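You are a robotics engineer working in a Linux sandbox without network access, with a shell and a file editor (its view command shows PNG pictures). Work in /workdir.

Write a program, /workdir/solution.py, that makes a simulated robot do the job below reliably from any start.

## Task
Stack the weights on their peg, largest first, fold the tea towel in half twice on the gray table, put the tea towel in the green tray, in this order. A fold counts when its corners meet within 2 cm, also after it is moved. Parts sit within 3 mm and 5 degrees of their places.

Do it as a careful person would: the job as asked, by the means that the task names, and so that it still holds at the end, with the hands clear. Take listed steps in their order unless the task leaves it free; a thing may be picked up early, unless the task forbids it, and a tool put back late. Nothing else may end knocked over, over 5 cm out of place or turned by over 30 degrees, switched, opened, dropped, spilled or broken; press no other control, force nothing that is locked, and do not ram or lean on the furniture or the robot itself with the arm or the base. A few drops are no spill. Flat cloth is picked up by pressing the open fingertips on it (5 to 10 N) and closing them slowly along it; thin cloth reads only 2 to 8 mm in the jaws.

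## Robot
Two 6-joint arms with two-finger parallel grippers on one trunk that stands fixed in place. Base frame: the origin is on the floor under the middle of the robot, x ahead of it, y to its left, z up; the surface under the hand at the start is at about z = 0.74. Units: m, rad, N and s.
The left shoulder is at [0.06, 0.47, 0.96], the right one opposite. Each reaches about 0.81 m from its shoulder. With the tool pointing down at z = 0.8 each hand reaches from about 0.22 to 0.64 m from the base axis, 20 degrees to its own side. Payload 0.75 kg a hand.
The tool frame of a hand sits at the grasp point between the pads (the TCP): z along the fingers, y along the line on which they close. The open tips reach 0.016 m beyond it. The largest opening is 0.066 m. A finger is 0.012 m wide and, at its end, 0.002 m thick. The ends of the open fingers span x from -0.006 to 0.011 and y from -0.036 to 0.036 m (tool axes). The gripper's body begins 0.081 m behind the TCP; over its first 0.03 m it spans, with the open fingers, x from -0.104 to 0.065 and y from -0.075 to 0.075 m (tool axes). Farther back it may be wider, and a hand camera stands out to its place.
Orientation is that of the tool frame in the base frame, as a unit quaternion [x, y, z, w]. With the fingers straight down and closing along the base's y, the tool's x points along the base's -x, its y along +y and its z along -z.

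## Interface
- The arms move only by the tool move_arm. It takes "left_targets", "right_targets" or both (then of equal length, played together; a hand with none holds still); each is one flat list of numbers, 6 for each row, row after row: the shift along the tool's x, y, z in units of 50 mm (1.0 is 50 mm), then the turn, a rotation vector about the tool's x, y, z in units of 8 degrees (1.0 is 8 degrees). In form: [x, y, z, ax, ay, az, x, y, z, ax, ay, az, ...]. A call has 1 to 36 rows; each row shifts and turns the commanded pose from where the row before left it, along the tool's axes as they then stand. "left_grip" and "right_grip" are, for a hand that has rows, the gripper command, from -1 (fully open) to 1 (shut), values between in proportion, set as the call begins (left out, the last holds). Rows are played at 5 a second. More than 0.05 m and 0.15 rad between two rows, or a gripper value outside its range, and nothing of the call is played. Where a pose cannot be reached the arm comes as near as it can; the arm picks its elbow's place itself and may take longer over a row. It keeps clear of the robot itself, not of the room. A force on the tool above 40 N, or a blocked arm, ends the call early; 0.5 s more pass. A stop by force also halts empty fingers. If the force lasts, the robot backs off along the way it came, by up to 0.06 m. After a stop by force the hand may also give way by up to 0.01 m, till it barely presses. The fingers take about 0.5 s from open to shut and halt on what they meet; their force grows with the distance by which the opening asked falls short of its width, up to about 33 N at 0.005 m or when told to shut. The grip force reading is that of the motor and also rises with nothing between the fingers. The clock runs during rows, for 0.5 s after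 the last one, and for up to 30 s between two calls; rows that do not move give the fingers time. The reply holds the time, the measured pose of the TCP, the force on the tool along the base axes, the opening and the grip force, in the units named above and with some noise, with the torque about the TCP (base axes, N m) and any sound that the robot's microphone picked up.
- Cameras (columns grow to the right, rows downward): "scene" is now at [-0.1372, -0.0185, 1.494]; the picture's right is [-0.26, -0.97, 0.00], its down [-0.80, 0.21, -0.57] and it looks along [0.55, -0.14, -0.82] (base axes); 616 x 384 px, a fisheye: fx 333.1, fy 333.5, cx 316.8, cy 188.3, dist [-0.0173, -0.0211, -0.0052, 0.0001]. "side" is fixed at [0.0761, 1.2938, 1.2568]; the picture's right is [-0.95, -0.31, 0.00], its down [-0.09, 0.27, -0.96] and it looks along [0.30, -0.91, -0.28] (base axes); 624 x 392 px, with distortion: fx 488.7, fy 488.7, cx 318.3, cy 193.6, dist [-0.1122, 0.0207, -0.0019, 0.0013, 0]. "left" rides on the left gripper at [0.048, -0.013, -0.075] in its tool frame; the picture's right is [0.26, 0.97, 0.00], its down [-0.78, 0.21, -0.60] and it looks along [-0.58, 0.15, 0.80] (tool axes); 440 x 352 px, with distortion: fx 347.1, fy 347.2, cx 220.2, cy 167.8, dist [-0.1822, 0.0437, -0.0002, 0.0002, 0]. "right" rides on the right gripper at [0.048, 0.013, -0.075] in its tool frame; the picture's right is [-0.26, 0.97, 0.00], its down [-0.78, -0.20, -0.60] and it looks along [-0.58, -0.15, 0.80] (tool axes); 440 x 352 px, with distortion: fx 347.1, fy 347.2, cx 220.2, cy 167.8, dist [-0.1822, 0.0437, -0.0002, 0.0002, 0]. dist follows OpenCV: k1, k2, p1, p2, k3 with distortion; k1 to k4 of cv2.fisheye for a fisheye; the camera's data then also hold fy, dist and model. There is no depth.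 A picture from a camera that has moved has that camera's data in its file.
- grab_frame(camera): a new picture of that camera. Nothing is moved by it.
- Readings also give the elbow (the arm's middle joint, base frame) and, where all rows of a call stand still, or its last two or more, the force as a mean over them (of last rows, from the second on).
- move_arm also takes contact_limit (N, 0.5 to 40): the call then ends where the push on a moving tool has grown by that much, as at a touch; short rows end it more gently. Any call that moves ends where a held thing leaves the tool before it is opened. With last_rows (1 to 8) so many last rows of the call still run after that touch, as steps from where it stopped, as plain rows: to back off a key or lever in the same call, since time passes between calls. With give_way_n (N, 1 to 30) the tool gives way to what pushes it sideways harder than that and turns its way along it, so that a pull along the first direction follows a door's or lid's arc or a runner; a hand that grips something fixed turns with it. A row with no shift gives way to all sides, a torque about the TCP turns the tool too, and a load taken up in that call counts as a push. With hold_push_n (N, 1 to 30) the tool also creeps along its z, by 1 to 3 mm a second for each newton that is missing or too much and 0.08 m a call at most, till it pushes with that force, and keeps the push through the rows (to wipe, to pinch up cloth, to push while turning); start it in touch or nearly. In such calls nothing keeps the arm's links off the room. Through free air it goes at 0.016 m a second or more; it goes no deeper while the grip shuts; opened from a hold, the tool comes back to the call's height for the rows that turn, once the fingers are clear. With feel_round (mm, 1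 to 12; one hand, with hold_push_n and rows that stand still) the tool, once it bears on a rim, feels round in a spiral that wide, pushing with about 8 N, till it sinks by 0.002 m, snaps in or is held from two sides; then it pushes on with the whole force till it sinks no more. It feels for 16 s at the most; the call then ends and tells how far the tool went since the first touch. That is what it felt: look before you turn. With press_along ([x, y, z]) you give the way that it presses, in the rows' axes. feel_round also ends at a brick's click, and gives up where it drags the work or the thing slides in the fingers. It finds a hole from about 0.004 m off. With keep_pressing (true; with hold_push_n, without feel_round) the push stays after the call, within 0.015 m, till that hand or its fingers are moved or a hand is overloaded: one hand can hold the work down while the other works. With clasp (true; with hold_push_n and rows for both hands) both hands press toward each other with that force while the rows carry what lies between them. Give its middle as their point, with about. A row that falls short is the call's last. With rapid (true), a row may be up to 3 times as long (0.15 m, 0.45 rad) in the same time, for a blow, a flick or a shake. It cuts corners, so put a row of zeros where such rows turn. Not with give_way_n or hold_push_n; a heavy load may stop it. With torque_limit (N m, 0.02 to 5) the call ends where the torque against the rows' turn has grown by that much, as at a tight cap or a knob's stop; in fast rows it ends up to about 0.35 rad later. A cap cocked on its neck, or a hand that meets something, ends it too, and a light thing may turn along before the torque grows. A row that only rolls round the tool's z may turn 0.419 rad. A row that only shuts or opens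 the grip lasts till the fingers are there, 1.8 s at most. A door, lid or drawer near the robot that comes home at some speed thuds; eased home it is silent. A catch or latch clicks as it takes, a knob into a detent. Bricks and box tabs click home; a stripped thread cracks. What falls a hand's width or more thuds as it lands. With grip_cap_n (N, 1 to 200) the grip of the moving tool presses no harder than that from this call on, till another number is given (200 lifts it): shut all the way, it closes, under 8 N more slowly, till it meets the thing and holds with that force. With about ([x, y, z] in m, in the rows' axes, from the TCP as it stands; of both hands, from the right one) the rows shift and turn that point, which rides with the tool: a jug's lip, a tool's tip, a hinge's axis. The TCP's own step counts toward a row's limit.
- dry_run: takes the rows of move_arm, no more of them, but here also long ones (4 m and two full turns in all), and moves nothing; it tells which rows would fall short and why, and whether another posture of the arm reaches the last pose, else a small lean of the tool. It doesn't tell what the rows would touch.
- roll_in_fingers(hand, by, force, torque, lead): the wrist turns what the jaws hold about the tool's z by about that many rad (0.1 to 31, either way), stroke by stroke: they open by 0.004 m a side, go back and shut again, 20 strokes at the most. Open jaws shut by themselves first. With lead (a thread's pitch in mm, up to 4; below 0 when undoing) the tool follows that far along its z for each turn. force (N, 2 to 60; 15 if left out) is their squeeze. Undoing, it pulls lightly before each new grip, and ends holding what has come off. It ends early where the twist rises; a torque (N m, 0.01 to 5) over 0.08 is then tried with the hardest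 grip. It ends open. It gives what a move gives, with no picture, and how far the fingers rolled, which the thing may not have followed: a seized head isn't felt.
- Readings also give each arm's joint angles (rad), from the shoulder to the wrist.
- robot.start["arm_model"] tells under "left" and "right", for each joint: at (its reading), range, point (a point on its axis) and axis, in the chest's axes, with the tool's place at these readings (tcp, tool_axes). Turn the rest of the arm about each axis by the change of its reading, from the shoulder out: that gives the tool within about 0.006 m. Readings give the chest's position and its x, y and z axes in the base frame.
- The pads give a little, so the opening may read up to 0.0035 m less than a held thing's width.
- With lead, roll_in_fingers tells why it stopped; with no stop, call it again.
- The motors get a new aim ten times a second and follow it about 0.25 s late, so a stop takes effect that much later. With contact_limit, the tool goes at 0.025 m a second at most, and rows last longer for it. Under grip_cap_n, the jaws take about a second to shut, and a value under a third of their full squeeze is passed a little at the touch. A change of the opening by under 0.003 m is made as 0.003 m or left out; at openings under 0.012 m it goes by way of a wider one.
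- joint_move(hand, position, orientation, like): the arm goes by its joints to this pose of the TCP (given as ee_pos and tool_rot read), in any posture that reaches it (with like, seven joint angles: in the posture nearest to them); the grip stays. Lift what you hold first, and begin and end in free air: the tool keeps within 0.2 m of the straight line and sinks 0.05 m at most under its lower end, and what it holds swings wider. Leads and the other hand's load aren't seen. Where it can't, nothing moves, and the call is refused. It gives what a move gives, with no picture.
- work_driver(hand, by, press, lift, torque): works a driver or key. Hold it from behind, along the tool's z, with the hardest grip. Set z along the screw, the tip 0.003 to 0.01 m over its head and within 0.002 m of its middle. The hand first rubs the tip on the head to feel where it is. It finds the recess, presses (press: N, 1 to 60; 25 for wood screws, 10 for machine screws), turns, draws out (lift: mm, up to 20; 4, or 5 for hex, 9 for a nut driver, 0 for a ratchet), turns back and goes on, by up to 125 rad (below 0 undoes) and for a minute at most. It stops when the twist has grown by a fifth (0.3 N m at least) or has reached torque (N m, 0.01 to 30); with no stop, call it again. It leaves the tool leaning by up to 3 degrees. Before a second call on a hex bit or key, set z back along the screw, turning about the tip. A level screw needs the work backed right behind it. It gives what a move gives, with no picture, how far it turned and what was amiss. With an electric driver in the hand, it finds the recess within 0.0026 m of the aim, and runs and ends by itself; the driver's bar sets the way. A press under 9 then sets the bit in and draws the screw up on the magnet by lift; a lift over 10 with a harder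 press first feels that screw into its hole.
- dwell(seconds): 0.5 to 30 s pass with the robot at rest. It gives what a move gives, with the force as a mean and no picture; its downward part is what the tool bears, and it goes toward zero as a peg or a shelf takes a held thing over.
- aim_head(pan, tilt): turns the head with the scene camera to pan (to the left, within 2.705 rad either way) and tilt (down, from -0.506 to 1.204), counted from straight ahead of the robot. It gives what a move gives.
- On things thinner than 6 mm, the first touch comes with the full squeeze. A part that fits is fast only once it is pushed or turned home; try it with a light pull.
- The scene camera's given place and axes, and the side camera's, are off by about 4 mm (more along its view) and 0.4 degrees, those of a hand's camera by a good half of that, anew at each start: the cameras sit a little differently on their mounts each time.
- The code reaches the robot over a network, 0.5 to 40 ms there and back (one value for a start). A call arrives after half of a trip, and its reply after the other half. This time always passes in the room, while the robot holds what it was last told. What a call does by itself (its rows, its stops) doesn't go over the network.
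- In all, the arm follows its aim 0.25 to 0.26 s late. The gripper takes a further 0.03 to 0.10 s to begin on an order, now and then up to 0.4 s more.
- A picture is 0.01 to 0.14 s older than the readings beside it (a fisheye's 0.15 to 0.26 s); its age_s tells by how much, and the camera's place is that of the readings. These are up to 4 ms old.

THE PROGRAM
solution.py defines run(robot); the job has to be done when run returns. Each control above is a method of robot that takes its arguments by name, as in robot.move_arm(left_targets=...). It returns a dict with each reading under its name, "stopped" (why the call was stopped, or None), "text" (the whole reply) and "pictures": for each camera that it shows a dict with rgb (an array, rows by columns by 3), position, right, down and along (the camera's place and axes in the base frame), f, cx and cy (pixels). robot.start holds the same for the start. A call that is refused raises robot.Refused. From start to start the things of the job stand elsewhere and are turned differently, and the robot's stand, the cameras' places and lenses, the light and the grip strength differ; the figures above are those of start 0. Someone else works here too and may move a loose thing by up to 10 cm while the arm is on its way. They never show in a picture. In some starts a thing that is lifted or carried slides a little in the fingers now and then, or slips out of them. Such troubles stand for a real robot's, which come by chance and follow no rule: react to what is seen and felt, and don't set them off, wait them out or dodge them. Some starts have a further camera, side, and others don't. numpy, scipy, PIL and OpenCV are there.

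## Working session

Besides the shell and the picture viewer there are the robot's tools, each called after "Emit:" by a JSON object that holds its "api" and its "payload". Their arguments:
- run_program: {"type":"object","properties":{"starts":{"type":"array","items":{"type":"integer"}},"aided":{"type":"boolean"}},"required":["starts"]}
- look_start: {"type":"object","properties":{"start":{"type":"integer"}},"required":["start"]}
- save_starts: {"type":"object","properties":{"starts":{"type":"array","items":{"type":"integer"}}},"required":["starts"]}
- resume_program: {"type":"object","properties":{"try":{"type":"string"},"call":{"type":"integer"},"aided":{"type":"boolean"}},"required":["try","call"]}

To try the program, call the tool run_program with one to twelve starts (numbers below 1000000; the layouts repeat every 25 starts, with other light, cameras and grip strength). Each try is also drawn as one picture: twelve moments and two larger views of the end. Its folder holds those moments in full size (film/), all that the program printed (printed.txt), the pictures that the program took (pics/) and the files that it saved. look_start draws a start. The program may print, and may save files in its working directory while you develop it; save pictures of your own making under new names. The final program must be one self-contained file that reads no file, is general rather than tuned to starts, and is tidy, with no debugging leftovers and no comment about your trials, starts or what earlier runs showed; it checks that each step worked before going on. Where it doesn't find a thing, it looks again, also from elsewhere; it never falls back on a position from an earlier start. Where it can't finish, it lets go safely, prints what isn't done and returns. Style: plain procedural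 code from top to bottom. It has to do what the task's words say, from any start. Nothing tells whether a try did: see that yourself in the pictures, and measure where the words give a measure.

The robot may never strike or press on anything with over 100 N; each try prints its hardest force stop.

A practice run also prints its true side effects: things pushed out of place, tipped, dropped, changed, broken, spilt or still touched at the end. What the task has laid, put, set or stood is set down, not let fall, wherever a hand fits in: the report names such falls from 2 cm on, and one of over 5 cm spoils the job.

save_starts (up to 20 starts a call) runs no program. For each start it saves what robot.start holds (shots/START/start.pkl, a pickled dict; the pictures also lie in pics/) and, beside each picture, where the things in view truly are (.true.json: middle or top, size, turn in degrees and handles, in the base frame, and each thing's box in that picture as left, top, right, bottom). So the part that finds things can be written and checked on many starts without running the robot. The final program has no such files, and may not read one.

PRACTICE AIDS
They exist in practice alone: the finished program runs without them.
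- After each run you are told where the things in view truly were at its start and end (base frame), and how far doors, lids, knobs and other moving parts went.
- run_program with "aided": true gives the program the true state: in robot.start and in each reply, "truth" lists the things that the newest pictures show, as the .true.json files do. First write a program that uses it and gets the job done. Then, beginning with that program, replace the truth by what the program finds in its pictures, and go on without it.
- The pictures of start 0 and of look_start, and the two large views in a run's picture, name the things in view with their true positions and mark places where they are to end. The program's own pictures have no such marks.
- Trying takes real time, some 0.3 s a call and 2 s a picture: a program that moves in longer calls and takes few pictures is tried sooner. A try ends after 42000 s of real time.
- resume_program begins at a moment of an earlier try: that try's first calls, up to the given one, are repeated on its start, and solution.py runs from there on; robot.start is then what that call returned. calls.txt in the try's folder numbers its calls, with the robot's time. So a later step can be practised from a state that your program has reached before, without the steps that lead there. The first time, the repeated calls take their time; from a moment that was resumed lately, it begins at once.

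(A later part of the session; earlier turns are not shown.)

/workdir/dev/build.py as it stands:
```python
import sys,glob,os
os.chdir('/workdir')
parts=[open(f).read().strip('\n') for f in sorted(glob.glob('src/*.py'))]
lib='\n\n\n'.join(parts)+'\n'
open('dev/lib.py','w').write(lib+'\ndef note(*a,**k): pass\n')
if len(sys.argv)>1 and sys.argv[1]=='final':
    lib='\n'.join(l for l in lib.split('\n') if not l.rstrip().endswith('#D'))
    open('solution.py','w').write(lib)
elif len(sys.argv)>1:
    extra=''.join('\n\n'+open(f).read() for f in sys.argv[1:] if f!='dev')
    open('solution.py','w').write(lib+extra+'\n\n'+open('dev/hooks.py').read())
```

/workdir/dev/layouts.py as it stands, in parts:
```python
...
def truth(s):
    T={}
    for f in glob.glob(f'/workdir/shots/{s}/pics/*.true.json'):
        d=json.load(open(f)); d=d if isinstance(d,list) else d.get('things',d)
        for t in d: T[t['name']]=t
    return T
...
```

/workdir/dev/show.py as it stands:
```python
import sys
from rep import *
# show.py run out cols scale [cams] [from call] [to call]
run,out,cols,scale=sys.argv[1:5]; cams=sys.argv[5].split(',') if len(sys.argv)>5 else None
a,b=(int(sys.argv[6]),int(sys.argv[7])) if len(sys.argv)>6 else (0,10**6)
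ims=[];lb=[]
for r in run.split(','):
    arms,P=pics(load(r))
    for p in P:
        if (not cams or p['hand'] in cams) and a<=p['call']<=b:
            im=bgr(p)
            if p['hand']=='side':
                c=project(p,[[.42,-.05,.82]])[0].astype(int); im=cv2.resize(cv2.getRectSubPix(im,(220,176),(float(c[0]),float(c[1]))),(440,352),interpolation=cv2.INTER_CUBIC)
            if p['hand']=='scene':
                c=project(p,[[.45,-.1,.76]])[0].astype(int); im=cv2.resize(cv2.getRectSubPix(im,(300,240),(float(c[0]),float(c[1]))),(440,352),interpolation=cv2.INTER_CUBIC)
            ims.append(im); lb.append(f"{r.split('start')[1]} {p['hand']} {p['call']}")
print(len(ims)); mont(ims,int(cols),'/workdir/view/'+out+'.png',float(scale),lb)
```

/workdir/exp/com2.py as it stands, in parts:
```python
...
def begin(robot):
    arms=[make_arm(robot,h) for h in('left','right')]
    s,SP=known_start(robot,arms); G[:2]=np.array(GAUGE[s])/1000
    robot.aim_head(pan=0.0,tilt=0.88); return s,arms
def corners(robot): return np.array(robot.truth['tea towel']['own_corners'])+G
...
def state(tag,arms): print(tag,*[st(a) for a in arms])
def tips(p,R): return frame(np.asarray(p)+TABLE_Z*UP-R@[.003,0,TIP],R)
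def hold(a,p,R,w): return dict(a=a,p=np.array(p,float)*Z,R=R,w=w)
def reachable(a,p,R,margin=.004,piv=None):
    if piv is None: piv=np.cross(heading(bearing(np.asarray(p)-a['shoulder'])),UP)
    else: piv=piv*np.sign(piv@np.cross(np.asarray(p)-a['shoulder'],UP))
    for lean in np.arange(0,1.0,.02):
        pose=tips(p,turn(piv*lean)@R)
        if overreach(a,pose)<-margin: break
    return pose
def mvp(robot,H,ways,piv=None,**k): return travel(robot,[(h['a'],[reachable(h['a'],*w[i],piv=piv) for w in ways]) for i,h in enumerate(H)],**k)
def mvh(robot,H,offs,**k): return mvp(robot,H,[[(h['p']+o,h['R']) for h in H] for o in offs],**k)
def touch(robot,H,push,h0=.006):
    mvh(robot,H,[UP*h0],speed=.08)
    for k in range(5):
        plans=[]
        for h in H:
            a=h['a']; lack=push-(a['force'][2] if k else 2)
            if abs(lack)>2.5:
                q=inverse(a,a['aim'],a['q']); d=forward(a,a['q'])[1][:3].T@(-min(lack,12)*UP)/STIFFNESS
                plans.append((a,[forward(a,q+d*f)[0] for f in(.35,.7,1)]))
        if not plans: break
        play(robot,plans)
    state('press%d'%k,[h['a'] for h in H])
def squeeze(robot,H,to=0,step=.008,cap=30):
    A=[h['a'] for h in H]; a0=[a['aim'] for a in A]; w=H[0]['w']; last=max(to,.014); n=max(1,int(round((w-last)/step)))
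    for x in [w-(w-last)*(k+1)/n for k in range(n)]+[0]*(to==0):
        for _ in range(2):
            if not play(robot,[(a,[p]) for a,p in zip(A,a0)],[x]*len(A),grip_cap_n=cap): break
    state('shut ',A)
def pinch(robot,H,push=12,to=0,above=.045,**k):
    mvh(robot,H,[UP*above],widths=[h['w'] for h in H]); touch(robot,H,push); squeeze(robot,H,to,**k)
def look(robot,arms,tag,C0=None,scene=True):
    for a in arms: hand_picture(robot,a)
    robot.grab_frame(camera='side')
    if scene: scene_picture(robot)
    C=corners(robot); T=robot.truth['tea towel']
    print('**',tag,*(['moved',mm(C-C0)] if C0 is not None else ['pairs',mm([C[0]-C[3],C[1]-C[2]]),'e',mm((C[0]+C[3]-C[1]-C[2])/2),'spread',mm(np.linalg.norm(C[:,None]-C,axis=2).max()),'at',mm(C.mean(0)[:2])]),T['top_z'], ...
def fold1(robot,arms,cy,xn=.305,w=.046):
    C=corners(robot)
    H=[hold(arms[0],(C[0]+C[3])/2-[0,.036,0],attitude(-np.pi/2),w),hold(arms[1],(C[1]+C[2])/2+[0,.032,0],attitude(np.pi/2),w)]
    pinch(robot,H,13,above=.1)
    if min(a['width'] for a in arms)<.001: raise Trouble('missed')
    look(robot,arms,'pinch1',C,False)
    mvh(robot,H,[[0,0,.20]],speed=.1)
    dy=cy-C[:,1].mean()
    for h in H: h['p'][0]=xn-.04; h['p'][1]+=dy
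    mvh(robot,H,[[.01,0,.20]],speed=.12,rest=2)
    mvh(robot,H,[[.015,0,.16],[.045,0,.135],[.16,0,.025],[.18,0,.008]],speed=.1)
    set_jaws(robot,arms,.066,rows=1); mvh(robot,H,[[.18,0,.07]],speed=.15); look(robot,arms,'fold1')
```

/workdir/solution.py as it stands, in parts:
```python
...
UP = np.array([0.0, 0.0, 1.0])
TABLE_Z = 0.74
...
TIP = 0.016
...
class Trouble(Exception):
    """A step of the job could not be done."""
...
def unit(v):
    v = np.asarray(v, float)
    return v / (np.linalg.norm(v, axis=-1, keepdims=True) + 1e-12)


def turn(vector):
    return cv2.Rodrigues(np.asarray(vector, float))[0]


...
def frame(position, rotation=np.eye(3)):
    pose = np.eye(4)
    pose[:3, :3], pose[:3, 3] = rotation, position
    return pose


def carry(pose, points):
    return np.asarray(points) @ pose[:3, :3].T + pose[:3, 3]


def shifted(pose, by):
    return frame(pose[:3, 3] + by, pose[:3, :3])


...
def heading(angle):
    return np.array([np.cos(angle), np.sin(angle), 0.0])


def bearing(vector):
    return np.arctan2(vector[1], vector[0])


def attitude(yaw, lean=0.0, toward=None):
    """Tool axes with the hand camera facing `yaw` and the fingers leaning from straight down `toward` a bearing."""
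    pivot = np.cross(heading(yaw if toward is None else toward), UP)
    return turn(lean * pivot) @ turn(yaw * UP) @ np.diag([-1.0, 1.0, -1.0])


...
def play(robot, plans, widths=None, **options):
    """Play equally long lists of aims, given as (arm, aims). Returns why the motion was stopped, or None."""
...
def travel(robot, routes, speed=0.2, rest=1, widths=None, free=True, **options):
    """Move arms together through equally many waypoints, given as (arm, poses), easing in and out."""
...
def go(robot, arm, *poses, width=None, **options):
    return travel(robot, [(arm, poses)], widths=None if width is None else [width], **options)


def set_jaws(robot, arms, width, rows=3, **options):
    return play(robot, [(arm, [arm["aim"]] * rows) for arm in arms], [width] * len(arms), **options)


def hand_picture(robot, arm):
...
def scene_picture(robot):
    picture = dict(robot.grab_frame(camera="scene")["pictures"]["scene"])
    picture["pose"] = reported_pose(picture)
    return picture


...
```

View /workdir/view/a.png

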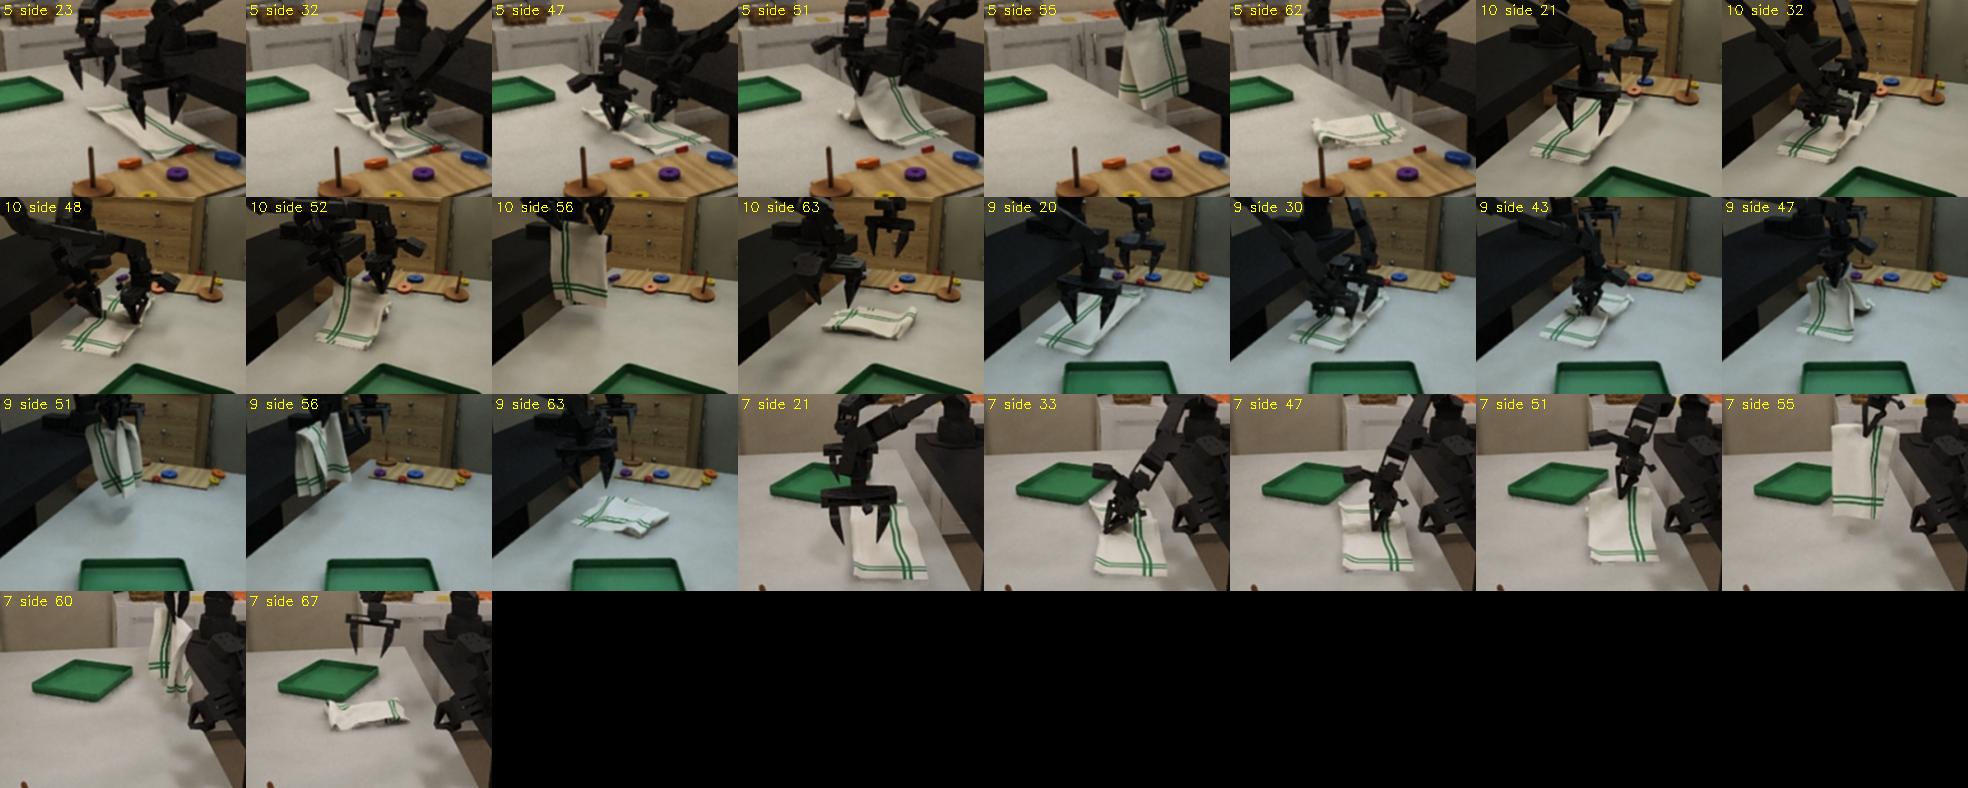

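```bash
cd /workdir
cat exp/cloth5.py; grep -h fold2 runs/012_*/out.txt | cut -c1-200; cd dev && python3 show.py 012_start0,012_start10,012_start24,012_start9 a 7 0.64 side 25 99
```

```text
def run(robot):
    arms=[make_arm(robot,h) for h in('left','right')]
    s,SP=known_start(robot,arms)
    robot.aim_head(pan=0.0,tilt=0.88)
    C0=corners(robot)
    RS=[attitude(-np.pi/2),attitude(np.pi/2)]
    P=[(C0[0]+C0[3])/2*[1,1,0]-[0,.032,0],(C0[1]+C0[2])/2*[1,1,0]+[0,.032,0]]
    A=arms
    def mv(offs,**k): return travel(robot,[(a,[tips(p+o,R) for o in offs]) for a,p,R in zip(A,P,RS)],**k)
    def look(tag): shots(robot,arms); scene_picture(robot); print(tag,rel(robot))
    w=.046
    mv([UP*.1],widths=[w,w]); mv([UP*.004],speed=.08)
    press(robot,A,12); state('press',robot,A); [hand_picture(robot,a) for a in A]
    set_jaws(robot,A,0,rows=1,grip_cap_n=30); state('shut ',robot,A); [hand_picture(robot,a) for a in A]
    if min(a['width'] for a in A)<.001: return
    mv([[0,0,.19]],speed=.1)
    for p in P: p[0]=.30
    mv([[-.02,0,.19],[0,0,.16],[.04,0,.135],[.16,0,.025],[.18,0,.008]],speed=.1)
    set_jaws(robot,A,.066,rows=1); mv([UP*.05],speed=.1); look('fold1')
    # nudge
    C=corners(robot); P=[C[0]*[1,1,0]+[.032,-.047,0],C[1]*[1,1,0]+[.032,.032,0]]
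    mv([UP*.03,UP*.004],widths=[0,0],speed=.1); press(robot,A,5); state('nudge',robot,A)
    play(robot,[(a,[shifted(a['aim'],[0,-.004*k,0]) for k in(1,2,3,4,4)]) for a in A]); state('nudge',robot,A)
    mv([[0,-.012,.05]],widths=[.066]*2); look('nudged')
    C=corners(robot); inset,across={0:(.032,.079),10:(.047,.079),9:(.032,.047),2:(.047,.047),7:(.036,.063),24:(.036,.079)}[s]
    yend=min(C[:,1].mean()+.02,.0)
    go(robot,arms[0],frame([.21,yend+.02,TABLE_Z+.085],attitude(0,.45)))
    w=inset+.012; ye=max(C[1,1],C[2,1])
    A=[arms[1]]; a=A[0]; RS=[attitude(0)]; P=[np.array([C[1:3,0].mean()+across,ye+inset,0])]
    w+=abs(C[1,1]-C[2,1]); w=min(w,.066)
    mv([[0,-w/2,.06]],widths=[w]); mv([[0,-w/2,.004]],speed=.08); press(robot,A,11); state('press',robot,A); hand_picture(robot,a)
    n=int((w-.014)/.008)+1; d=(w-.014)/n
    for k in range(n): play(robot,[(a,[shifted(a['aim'],[0,d/2,0])])],[w-d*(k+1)],grip_cap_n=200)
    hand_picture(robot,a)
    play(robot,[(a,[shifted(a['aim'],[0,.005,0])]*2)],[0]); state('shut ',robot,A); look('shut2')
    C=corners(robot); L=.443-inset; yl=yend+inset
    mv([[0,0,.05]],speed=.1); P[0][1]=yl-.25
    mv([[0,0,.17]],speed=.12); look('up')
    C=corners(robot); P=[np.array([C[[0,3],0].mean()+across,C[[0,3],1].mean()-inset,0])]
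    mv([[0,-.16,.165],[0,-.07,.085]],speed=.12); look('half')
    mv([[0,-.015,.03],[0,0,.012]],speed=.1); state('down',robot,A); look('down')
    set_jaws(robot,A,.066,rows=1); look('open'); mv([UP*.08,[-.05,0,.15]],speed=.1); look('fold2')
[68 65s] fold2 ([[-3, 12, 0], [10, 11, -49]], [[317, 117, 1], [317, 63, 4], [307, 52, 53], [320, 105, 1]], 0.793, 0.28)
[69 68s] fold2 ([[-4, 11, 0], [2, 13, 0]], [[339, 116, 1], [314, 68, 3], [312, 55, 3], [343, 105, 1]], 0.762, 0.3)
[69 69s] fold2 ([[-5, 24, 0], [-10, 43, -27]], [[332, 103, 1], [346, 64, 18], [356, 21, 45], [337, 79, 1]], 0.785, 0.27)
[68 66s] fold2 ([[-2, 11, 0], [-1, 2, -2]], [[332, 12, 1], [343, 14, 7], [344, 12, 9], [334, 1, 1]], 0.762, 0.27)
[69 69s] fold2 ([[-3, 13, 0], [13, 42, 26]], [[325, 119, 1], [323, 88, 29], [310, 46, 3], [328, 106, 1]], 0.789, 0.27)
[68 67s] fold2 ([[-1, 14, 0], [10, 38, -10]], [[336, 125, 1], [327, 103, 6], [317, 65, 16], [337, 111, 1]], 0.777, 0.28)
24
```

View /workdir/view/a.png

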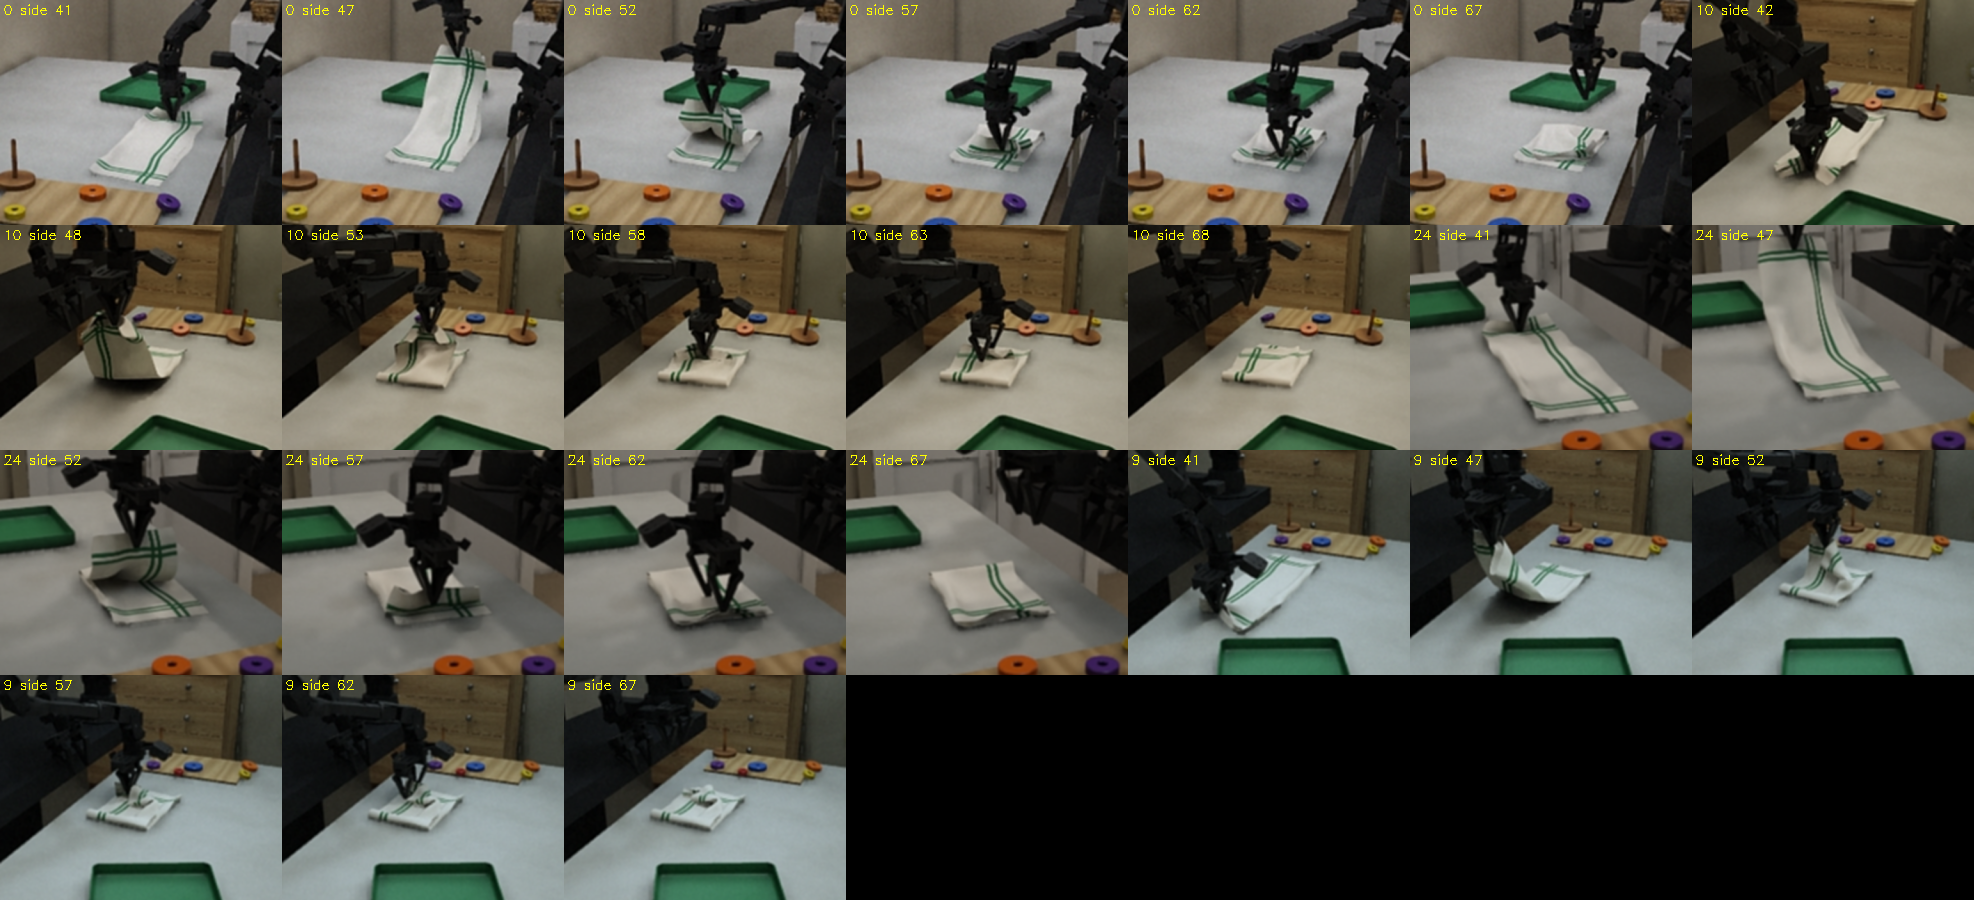

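```bash
cd /workdir/dev && python3 show.py 012_start0,012_start24 a 5 0.9 right 30 66; grep -h -E "shut2|up |half|down \(|open" ../runs/012_start{0,24}/out.txt | cut -c1-150
```

```text
16
[42 51s] shut2 ([[-4, 13, 0], [-11, 18, 27]], [[323, 196, 1], [314, -235, 28], [325, -253, 1], [327, 183, 1]], 0.771, 0.5)
[48 55s] up ([[-3, 12, 0], [-9, 76, 24]], [[317, 118, 1], [319, -186, 190], [328, -262, 166], [320, 106, 1]], 0.937, 0.41)
[53 58s] half ([[-3, 12, 0], [3, 98, 0]], [[317, 117, 1], [358, 56, 87], [355, -42, 87], [320, 105, 1]], 0.858, 0.28)
[58 61s] down ([[-3, 12, 0], [8, 75, 5]], [[317, 117, 1], [326, 74, 25], [318, -1, 20], [320, 105, 1]], 0.786, 0.28)
[63 62s] open ([[-3, 12, 0], [-20, 75, -27]], [[317, 117, 1], [317, 64, 7], [337, -11, 34], [320, 105, 1]], 0.786, 0.28)
[42 52s] shut2 ([[-2, 12, 0], [-10, 16, 19]], [[338, 91, 1], [332, -336, 29], [342, -352, 10], [340, 79, 1]], 0.771, 0.49)
[48 56s] up ([[-3, 11, 0], [-5, 9, 6]], [[332, 10, 1], [338, -347, 185], [343, -356, 179], [335, -1, 1]], 0.939, 0.41)
[53 59s] half ([[-3, 11, 0], [-9, 18, 17]], [[332, 10, 1], [344, -117, 113], [353, -135, 96], [335, -1, 1]], 0.857, 0.29)
[58 61s] down ([[-2, 12, 0], [2, 43, 25]], [[332, 12, 1], [346, -7, 43], [344, -50, 18], [334, 0, 1]], 0.79, 0.26)
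[63 63s] open ([[-2, 11, 0], [0, 1, -1]], [[332, 12, 1], [344, 13, 9], [344, 12, 10], [334, 1, 1]], 0.762, 0.27)
```

View /workdir/view/a.png

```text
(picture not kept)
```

```bash
cd /workdir
python3 - <<'E'
s=open('/workdir/exp/com2.py').read()
s=s.replace("mvh(robot,H,[UP*h0],speed=.08)","mvh(robot,H,[UP*h0],speed=.08,piv=H[0]['R'][:,1])").replace("mvh(robot,H,[UP*above],widths=","mvh(robot,H,[UP*above],piv=H[0]['R'][:,1],widths=")
s=s[:s.index('def fold1')]+'''def fold1(robot,arms,cy,xn=.305,w=.041):
    C=corners(robot)
    H=[hold(arms[0],(C[0]+C[3])/2+[.002,-.036,0],attitude(-np.pi/2,.2),w),hold(arms[1],(C[1]+C[2])/2+[.002,.032,0],attitude(np.pi/2,.2),w)]
    for h in H: h['R']=reachable(h['a'],h['p'],h['R'],.02,X)[:3,:3]
    pinch(robot,H,13,above=.1)
    if min(a['width'] for a in arms)<.001: raise Trouble('missed')
    look(robot,arms,'pinch1',C,False)
    mvh(robot,H,[[0,0,.12],[-.02,0,.20]],speed=.1,piv=X)
    dy=cy-C[:,1].mean()
    for h in H: h['p'][0]=xn-.04; h['p'][1]+=dy
    mvh(robot,H,[[.01,0,.20]],speed=.12,rest=2); scene_picture(robot)
    tr=robot.truth['linen tray']; ya=np.radians(tr['yaw']); off=(H[1]['p']+[.21,0,0]-np.array(tr['top']))*Z
    over=abs(off@heading(ya))<.15 and abs(off@heading(ya+np.pi/2))<.13
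    mvp(robot,H,[[(h['p']+[o,0,max(z,.04 if over and k else 0)],h['R']) for k,h in enumerate(H)] for o,z in((.015,.16),(.045,.135),(.16,.025),(.18,.009))],speed=.1,piv=X)
    set_jaws(robot,arms,.066,rows=1); mvh(robot,H,[[.18,0,.08]],speed=.15); look(robot,arms,'fold1')
def lower(p,R,w):
    return frame(np.asarray(p)+TABLE_Z*UP-R@[.003,-np.sign(R[2,1])*w/2,TIP],R)
def rolled(out,roll,fwd):
    b=np.cross(out,UP); b=b*np.sign(b[0])
    return turn(roll*np.cross(-out,UP))@attitude(bearing(b),fwd)
def close_on_lower(robot,main,p,R,w,drift=0*X):
    for k in range(1,5):
        x=w*(1-k/4)
        for _ in range(2):
            if not go(robot,main,lower(p+drift*k/4,R,max(x,.003)),width=x,speed=.05,rest=0,free=False,grip_cap_n=30): break
    set_jaws(robot,[main],0,rows=1); state('sandwich',[main])
def sandwich(robot,arms,main,helper,E,out,depth,fwd,mode='held',to=.044,roll=.72):
    """E: point on the innermost layer's edge"""
    C=corners(robot); R=rolled(out,roll,fwd); w=.045
    if mode=='self':
        H=[hold(main,E-out*.012,attitude(bearing(-out),0),.066)]; pinch(robot,H,10,to=.03,above=.06); look(robot,arms,'arch',C,False); mvh(robot,H,[UP*.06],speed=.08)
    else:
        H=[hold(helper,E-out*(.012 if mode=='held' else .06),attitude(bearing(out),.66),.066)]
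        travel(robot,[(main,[lower(E+out*.04+UP*.04,R,w)]),(helper,[tips(H[0]['p']+UP*.05,H[0]['R'])])],widths=[w,.066]); touch(robot,H,10,.011)
        if mode=='held': squeeze(robot,H,to)
    z=UP*(.005 if mode=='held' else .001)
    go(robot,main,lower(E+out*.03+UP*.02,R,w),lower(E+out*.022+z,R,w),speed=.1,width=w,free=False); state('ready',[main]); look(robot,arms,'arch',C,False)
    go(robot,main,lower(E-out*depth+z,R,w),speed=.04,free=False); state('in',[main]); look(robot,arms,'in',C,False)
    if mode!='self':
        set_jaws(robot,[helper],.062,rows=1); go(robot,helper,shifted(helper['pose'],UP*.02-out*.01),shifted(helper['pose'],UP*.08-out*.1),frame([.3,np.sign(helper['shoulder'][1])*.42,.97],attitude(bearing(out),.6)),speed=.15)
    hand_picture(robot,main); close_on_lower(robot,main,E-out*depth+UP*.005,R,w); look(robot,[main],'shut',C,False)
'''
open('/workdir/exp/com2.py','w').write(s)
E
cat > exp/cloth11.py <<'E'
def run(robot):
    s,arms=begin(robot); L,Rr=arms
    mode,v,depth={0:('held',.075,.013),2:('held',.06,.013),8:('held',.075,.02),9:('held',.045,.013),15:('held',.06,.02),10:('flat',.07,.015),7:('self',.07,.015),5:('scoop',.07,.02),13:('scoop',.06,.025),24:('scoop',.045,.025)}[s]
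    sd=-1 if mode=='scoop' else 1; main,helper=arms[::sd]; fwd=.3
    fold1(robot,arms,-.09 if sd>0 else -.11)
    mine,other=([0,3],[1,2])[::sd]
    C=corners(robot)*Z; out=unit(C[mine].mean(0)-C[other].mean(0)); b=np.cross(out,UP)*sd
    if sd>0:
        E=C[mine].mean(0)+b*v-out*.009; sandwich(robot,arms,main,helper,E,out,depth,fwd,mode); f=depth+.009
    else:
        E=C[mine].mean(0)+b*v; w=depth+.007+.01; f=depth
        go(robot,helper,frame([.3,.42,.97],attitude(-np.pi/2,.6)))
        H=[hold(main,E+out*(w/2-depth),rolled(out,0,fwd),w)]; mvh(robot,H,[UP*.05],widths=[w]); touch(robot,H,11,.008); hand_picture(robot,main); a0=main['aim']
        for x in list(np.linspace(w,.014,5)[1:])+[0]:
            for _ in range(2):
                if not play(robot,[(main,[shifted(a0,-out*(w-x)/2)])],[x],grip_cap_n=30): break
        state('scoop',[main]); look(robot,[main],'shut',C+.741*UP,False)
    if main['width']<.0006: return
    def mv(*ws,speed=.1,o=out,a=main,**k): return go(robot,a,*[tips(p,rolled(o,r,fwd)) for p,r in ws],speed=speed,**k)
    p=carry(main['pose'],[.003,0,TIP])*Z; r0=.72*(sd>0); top=np.array([p[0],sd*.2,.24])
    mv((p+UP*.03,r0),(p+UP*.1,r0*.6),(top,.15)); look(robot,arms,'up')
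    T=(corners(robot)*Z)[other].mean(0); lack=-.035-sd*T[1]
    if lack>0: top=top+Y*sd*lack; mv((top,.15)); look(robot,arms,'up2')
    T=(corners(robot)*Z)[other].mean(0); out=unit(top*Z-(T+b*v)); b=np.cross(out,UP)*sd; P=T+b*v+out*f
    mv(*[(P+out*d+UP*z,0) for d,z in((.2,.205),(.13,.15),(.07,.09))],o=out); look(robot,arms,'half')
    T=(corners(robot)*Z)[other].mean(0); P=T+b*v+out*f
    mv((P+out*.015+UP*.032,0),(P+UP*.012,0),o=out,speed=.07); state('down',[main]); look(robot,arms,'down')
    set_jaws(robot,[main],.066,rows=1); mv((P+UP*.06,0),(P+UP*.1+out*.05,0),o=out); look(robot,arms,'fold2')
    C=corners(robot)*Z; tr=robot.truth['linen tray']; u=heading(np.radians(tr['yaw'])); u*=-np.sign(u[1]); M=np.array(tr['top'])*Z+G; out=-sd*out; fwd=.15
    if sd>0:
        E=C.mean(0)+b*.07+out*((C-C.mean(0))@out).min().clip(-.02,0); sandwich(robot,arms,Rr,L,E,out,.016,fwd)
    else:
        E=C.mean(0)+b*.075+out*.212; R=rolled(out,.72,fwd); w=.05
        go(robot,Rr,lower(E+UP*.07,R,w),lower(E+out*.025+UP*.02,R,w),lower(E+out*.015+UP*.002,R,w),speed=.1,width=w,free=False); look(robot,[Rr],'ready',C+.741*UP,False)
        go(robot,Rr,lower(E-out*.012+UP*.002,R,w),speed=.04,free=False); hand_picture(robot,Rr); close_on_lower(robot,Rr,E-out*.012+UP*.003,R,w,-out*.012); look(robot,[Rr],'shut',None,False)
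    if Rr['width']<.0006: return
    p=carry(Rr['pose'],[.003,0,TIP])*Z; gate=M-u*.15
    if (gate-p)@out<.06: gate=p+out*.06
    def tv(*ws): go(robot,Rr,*[tips(q+UP*z,rolled(unit(o),r,fwd)) for q,z,o,r in ws],speed=.08)
    mid=unit(unit(gate-p)+u); tv((p+out*.01,.02,out,.72),(p+out*.04,.05,out,.8),(gate,.06,mid,.8)); look(robot,arms,'gate')
    tv((M-u*.02,.065,u,.8)); look(robot,arms,'over')
    tv((M+u*.085,.055,u,.6),(M+u*.09,.016,u,.4)); look(robot,[Rr],'in')
    set_jaws(robot,[Rr],.02,rows=1); tv((M+u*.11,.025,u,.4),(M+u*.125,.08,u,.3),(M,.17,u,0)); look(robot,arms,'tray')
E
python3 dev/build.py exp/known.py exp/com2.py exp/cloth11.py; python3 -c "import ast;ast.parse(open('solution.py').read())"
cat > dev/res.sh <<'E'
#!/bin/bash
# res.sh RUN pattern
for d in /workdir/runs/$1_*; do echo "== $(basename $d)"; grep -E "$2|Trace|Error|Trouble|reach|force on" $d/out.txt | cut -d' ' -f3- | sed 's/\*\* //; s/, /,/g' | cut -c1-${3:-150}; done
E
chmod +x dev/res.sh
```

```text
(no output)
```

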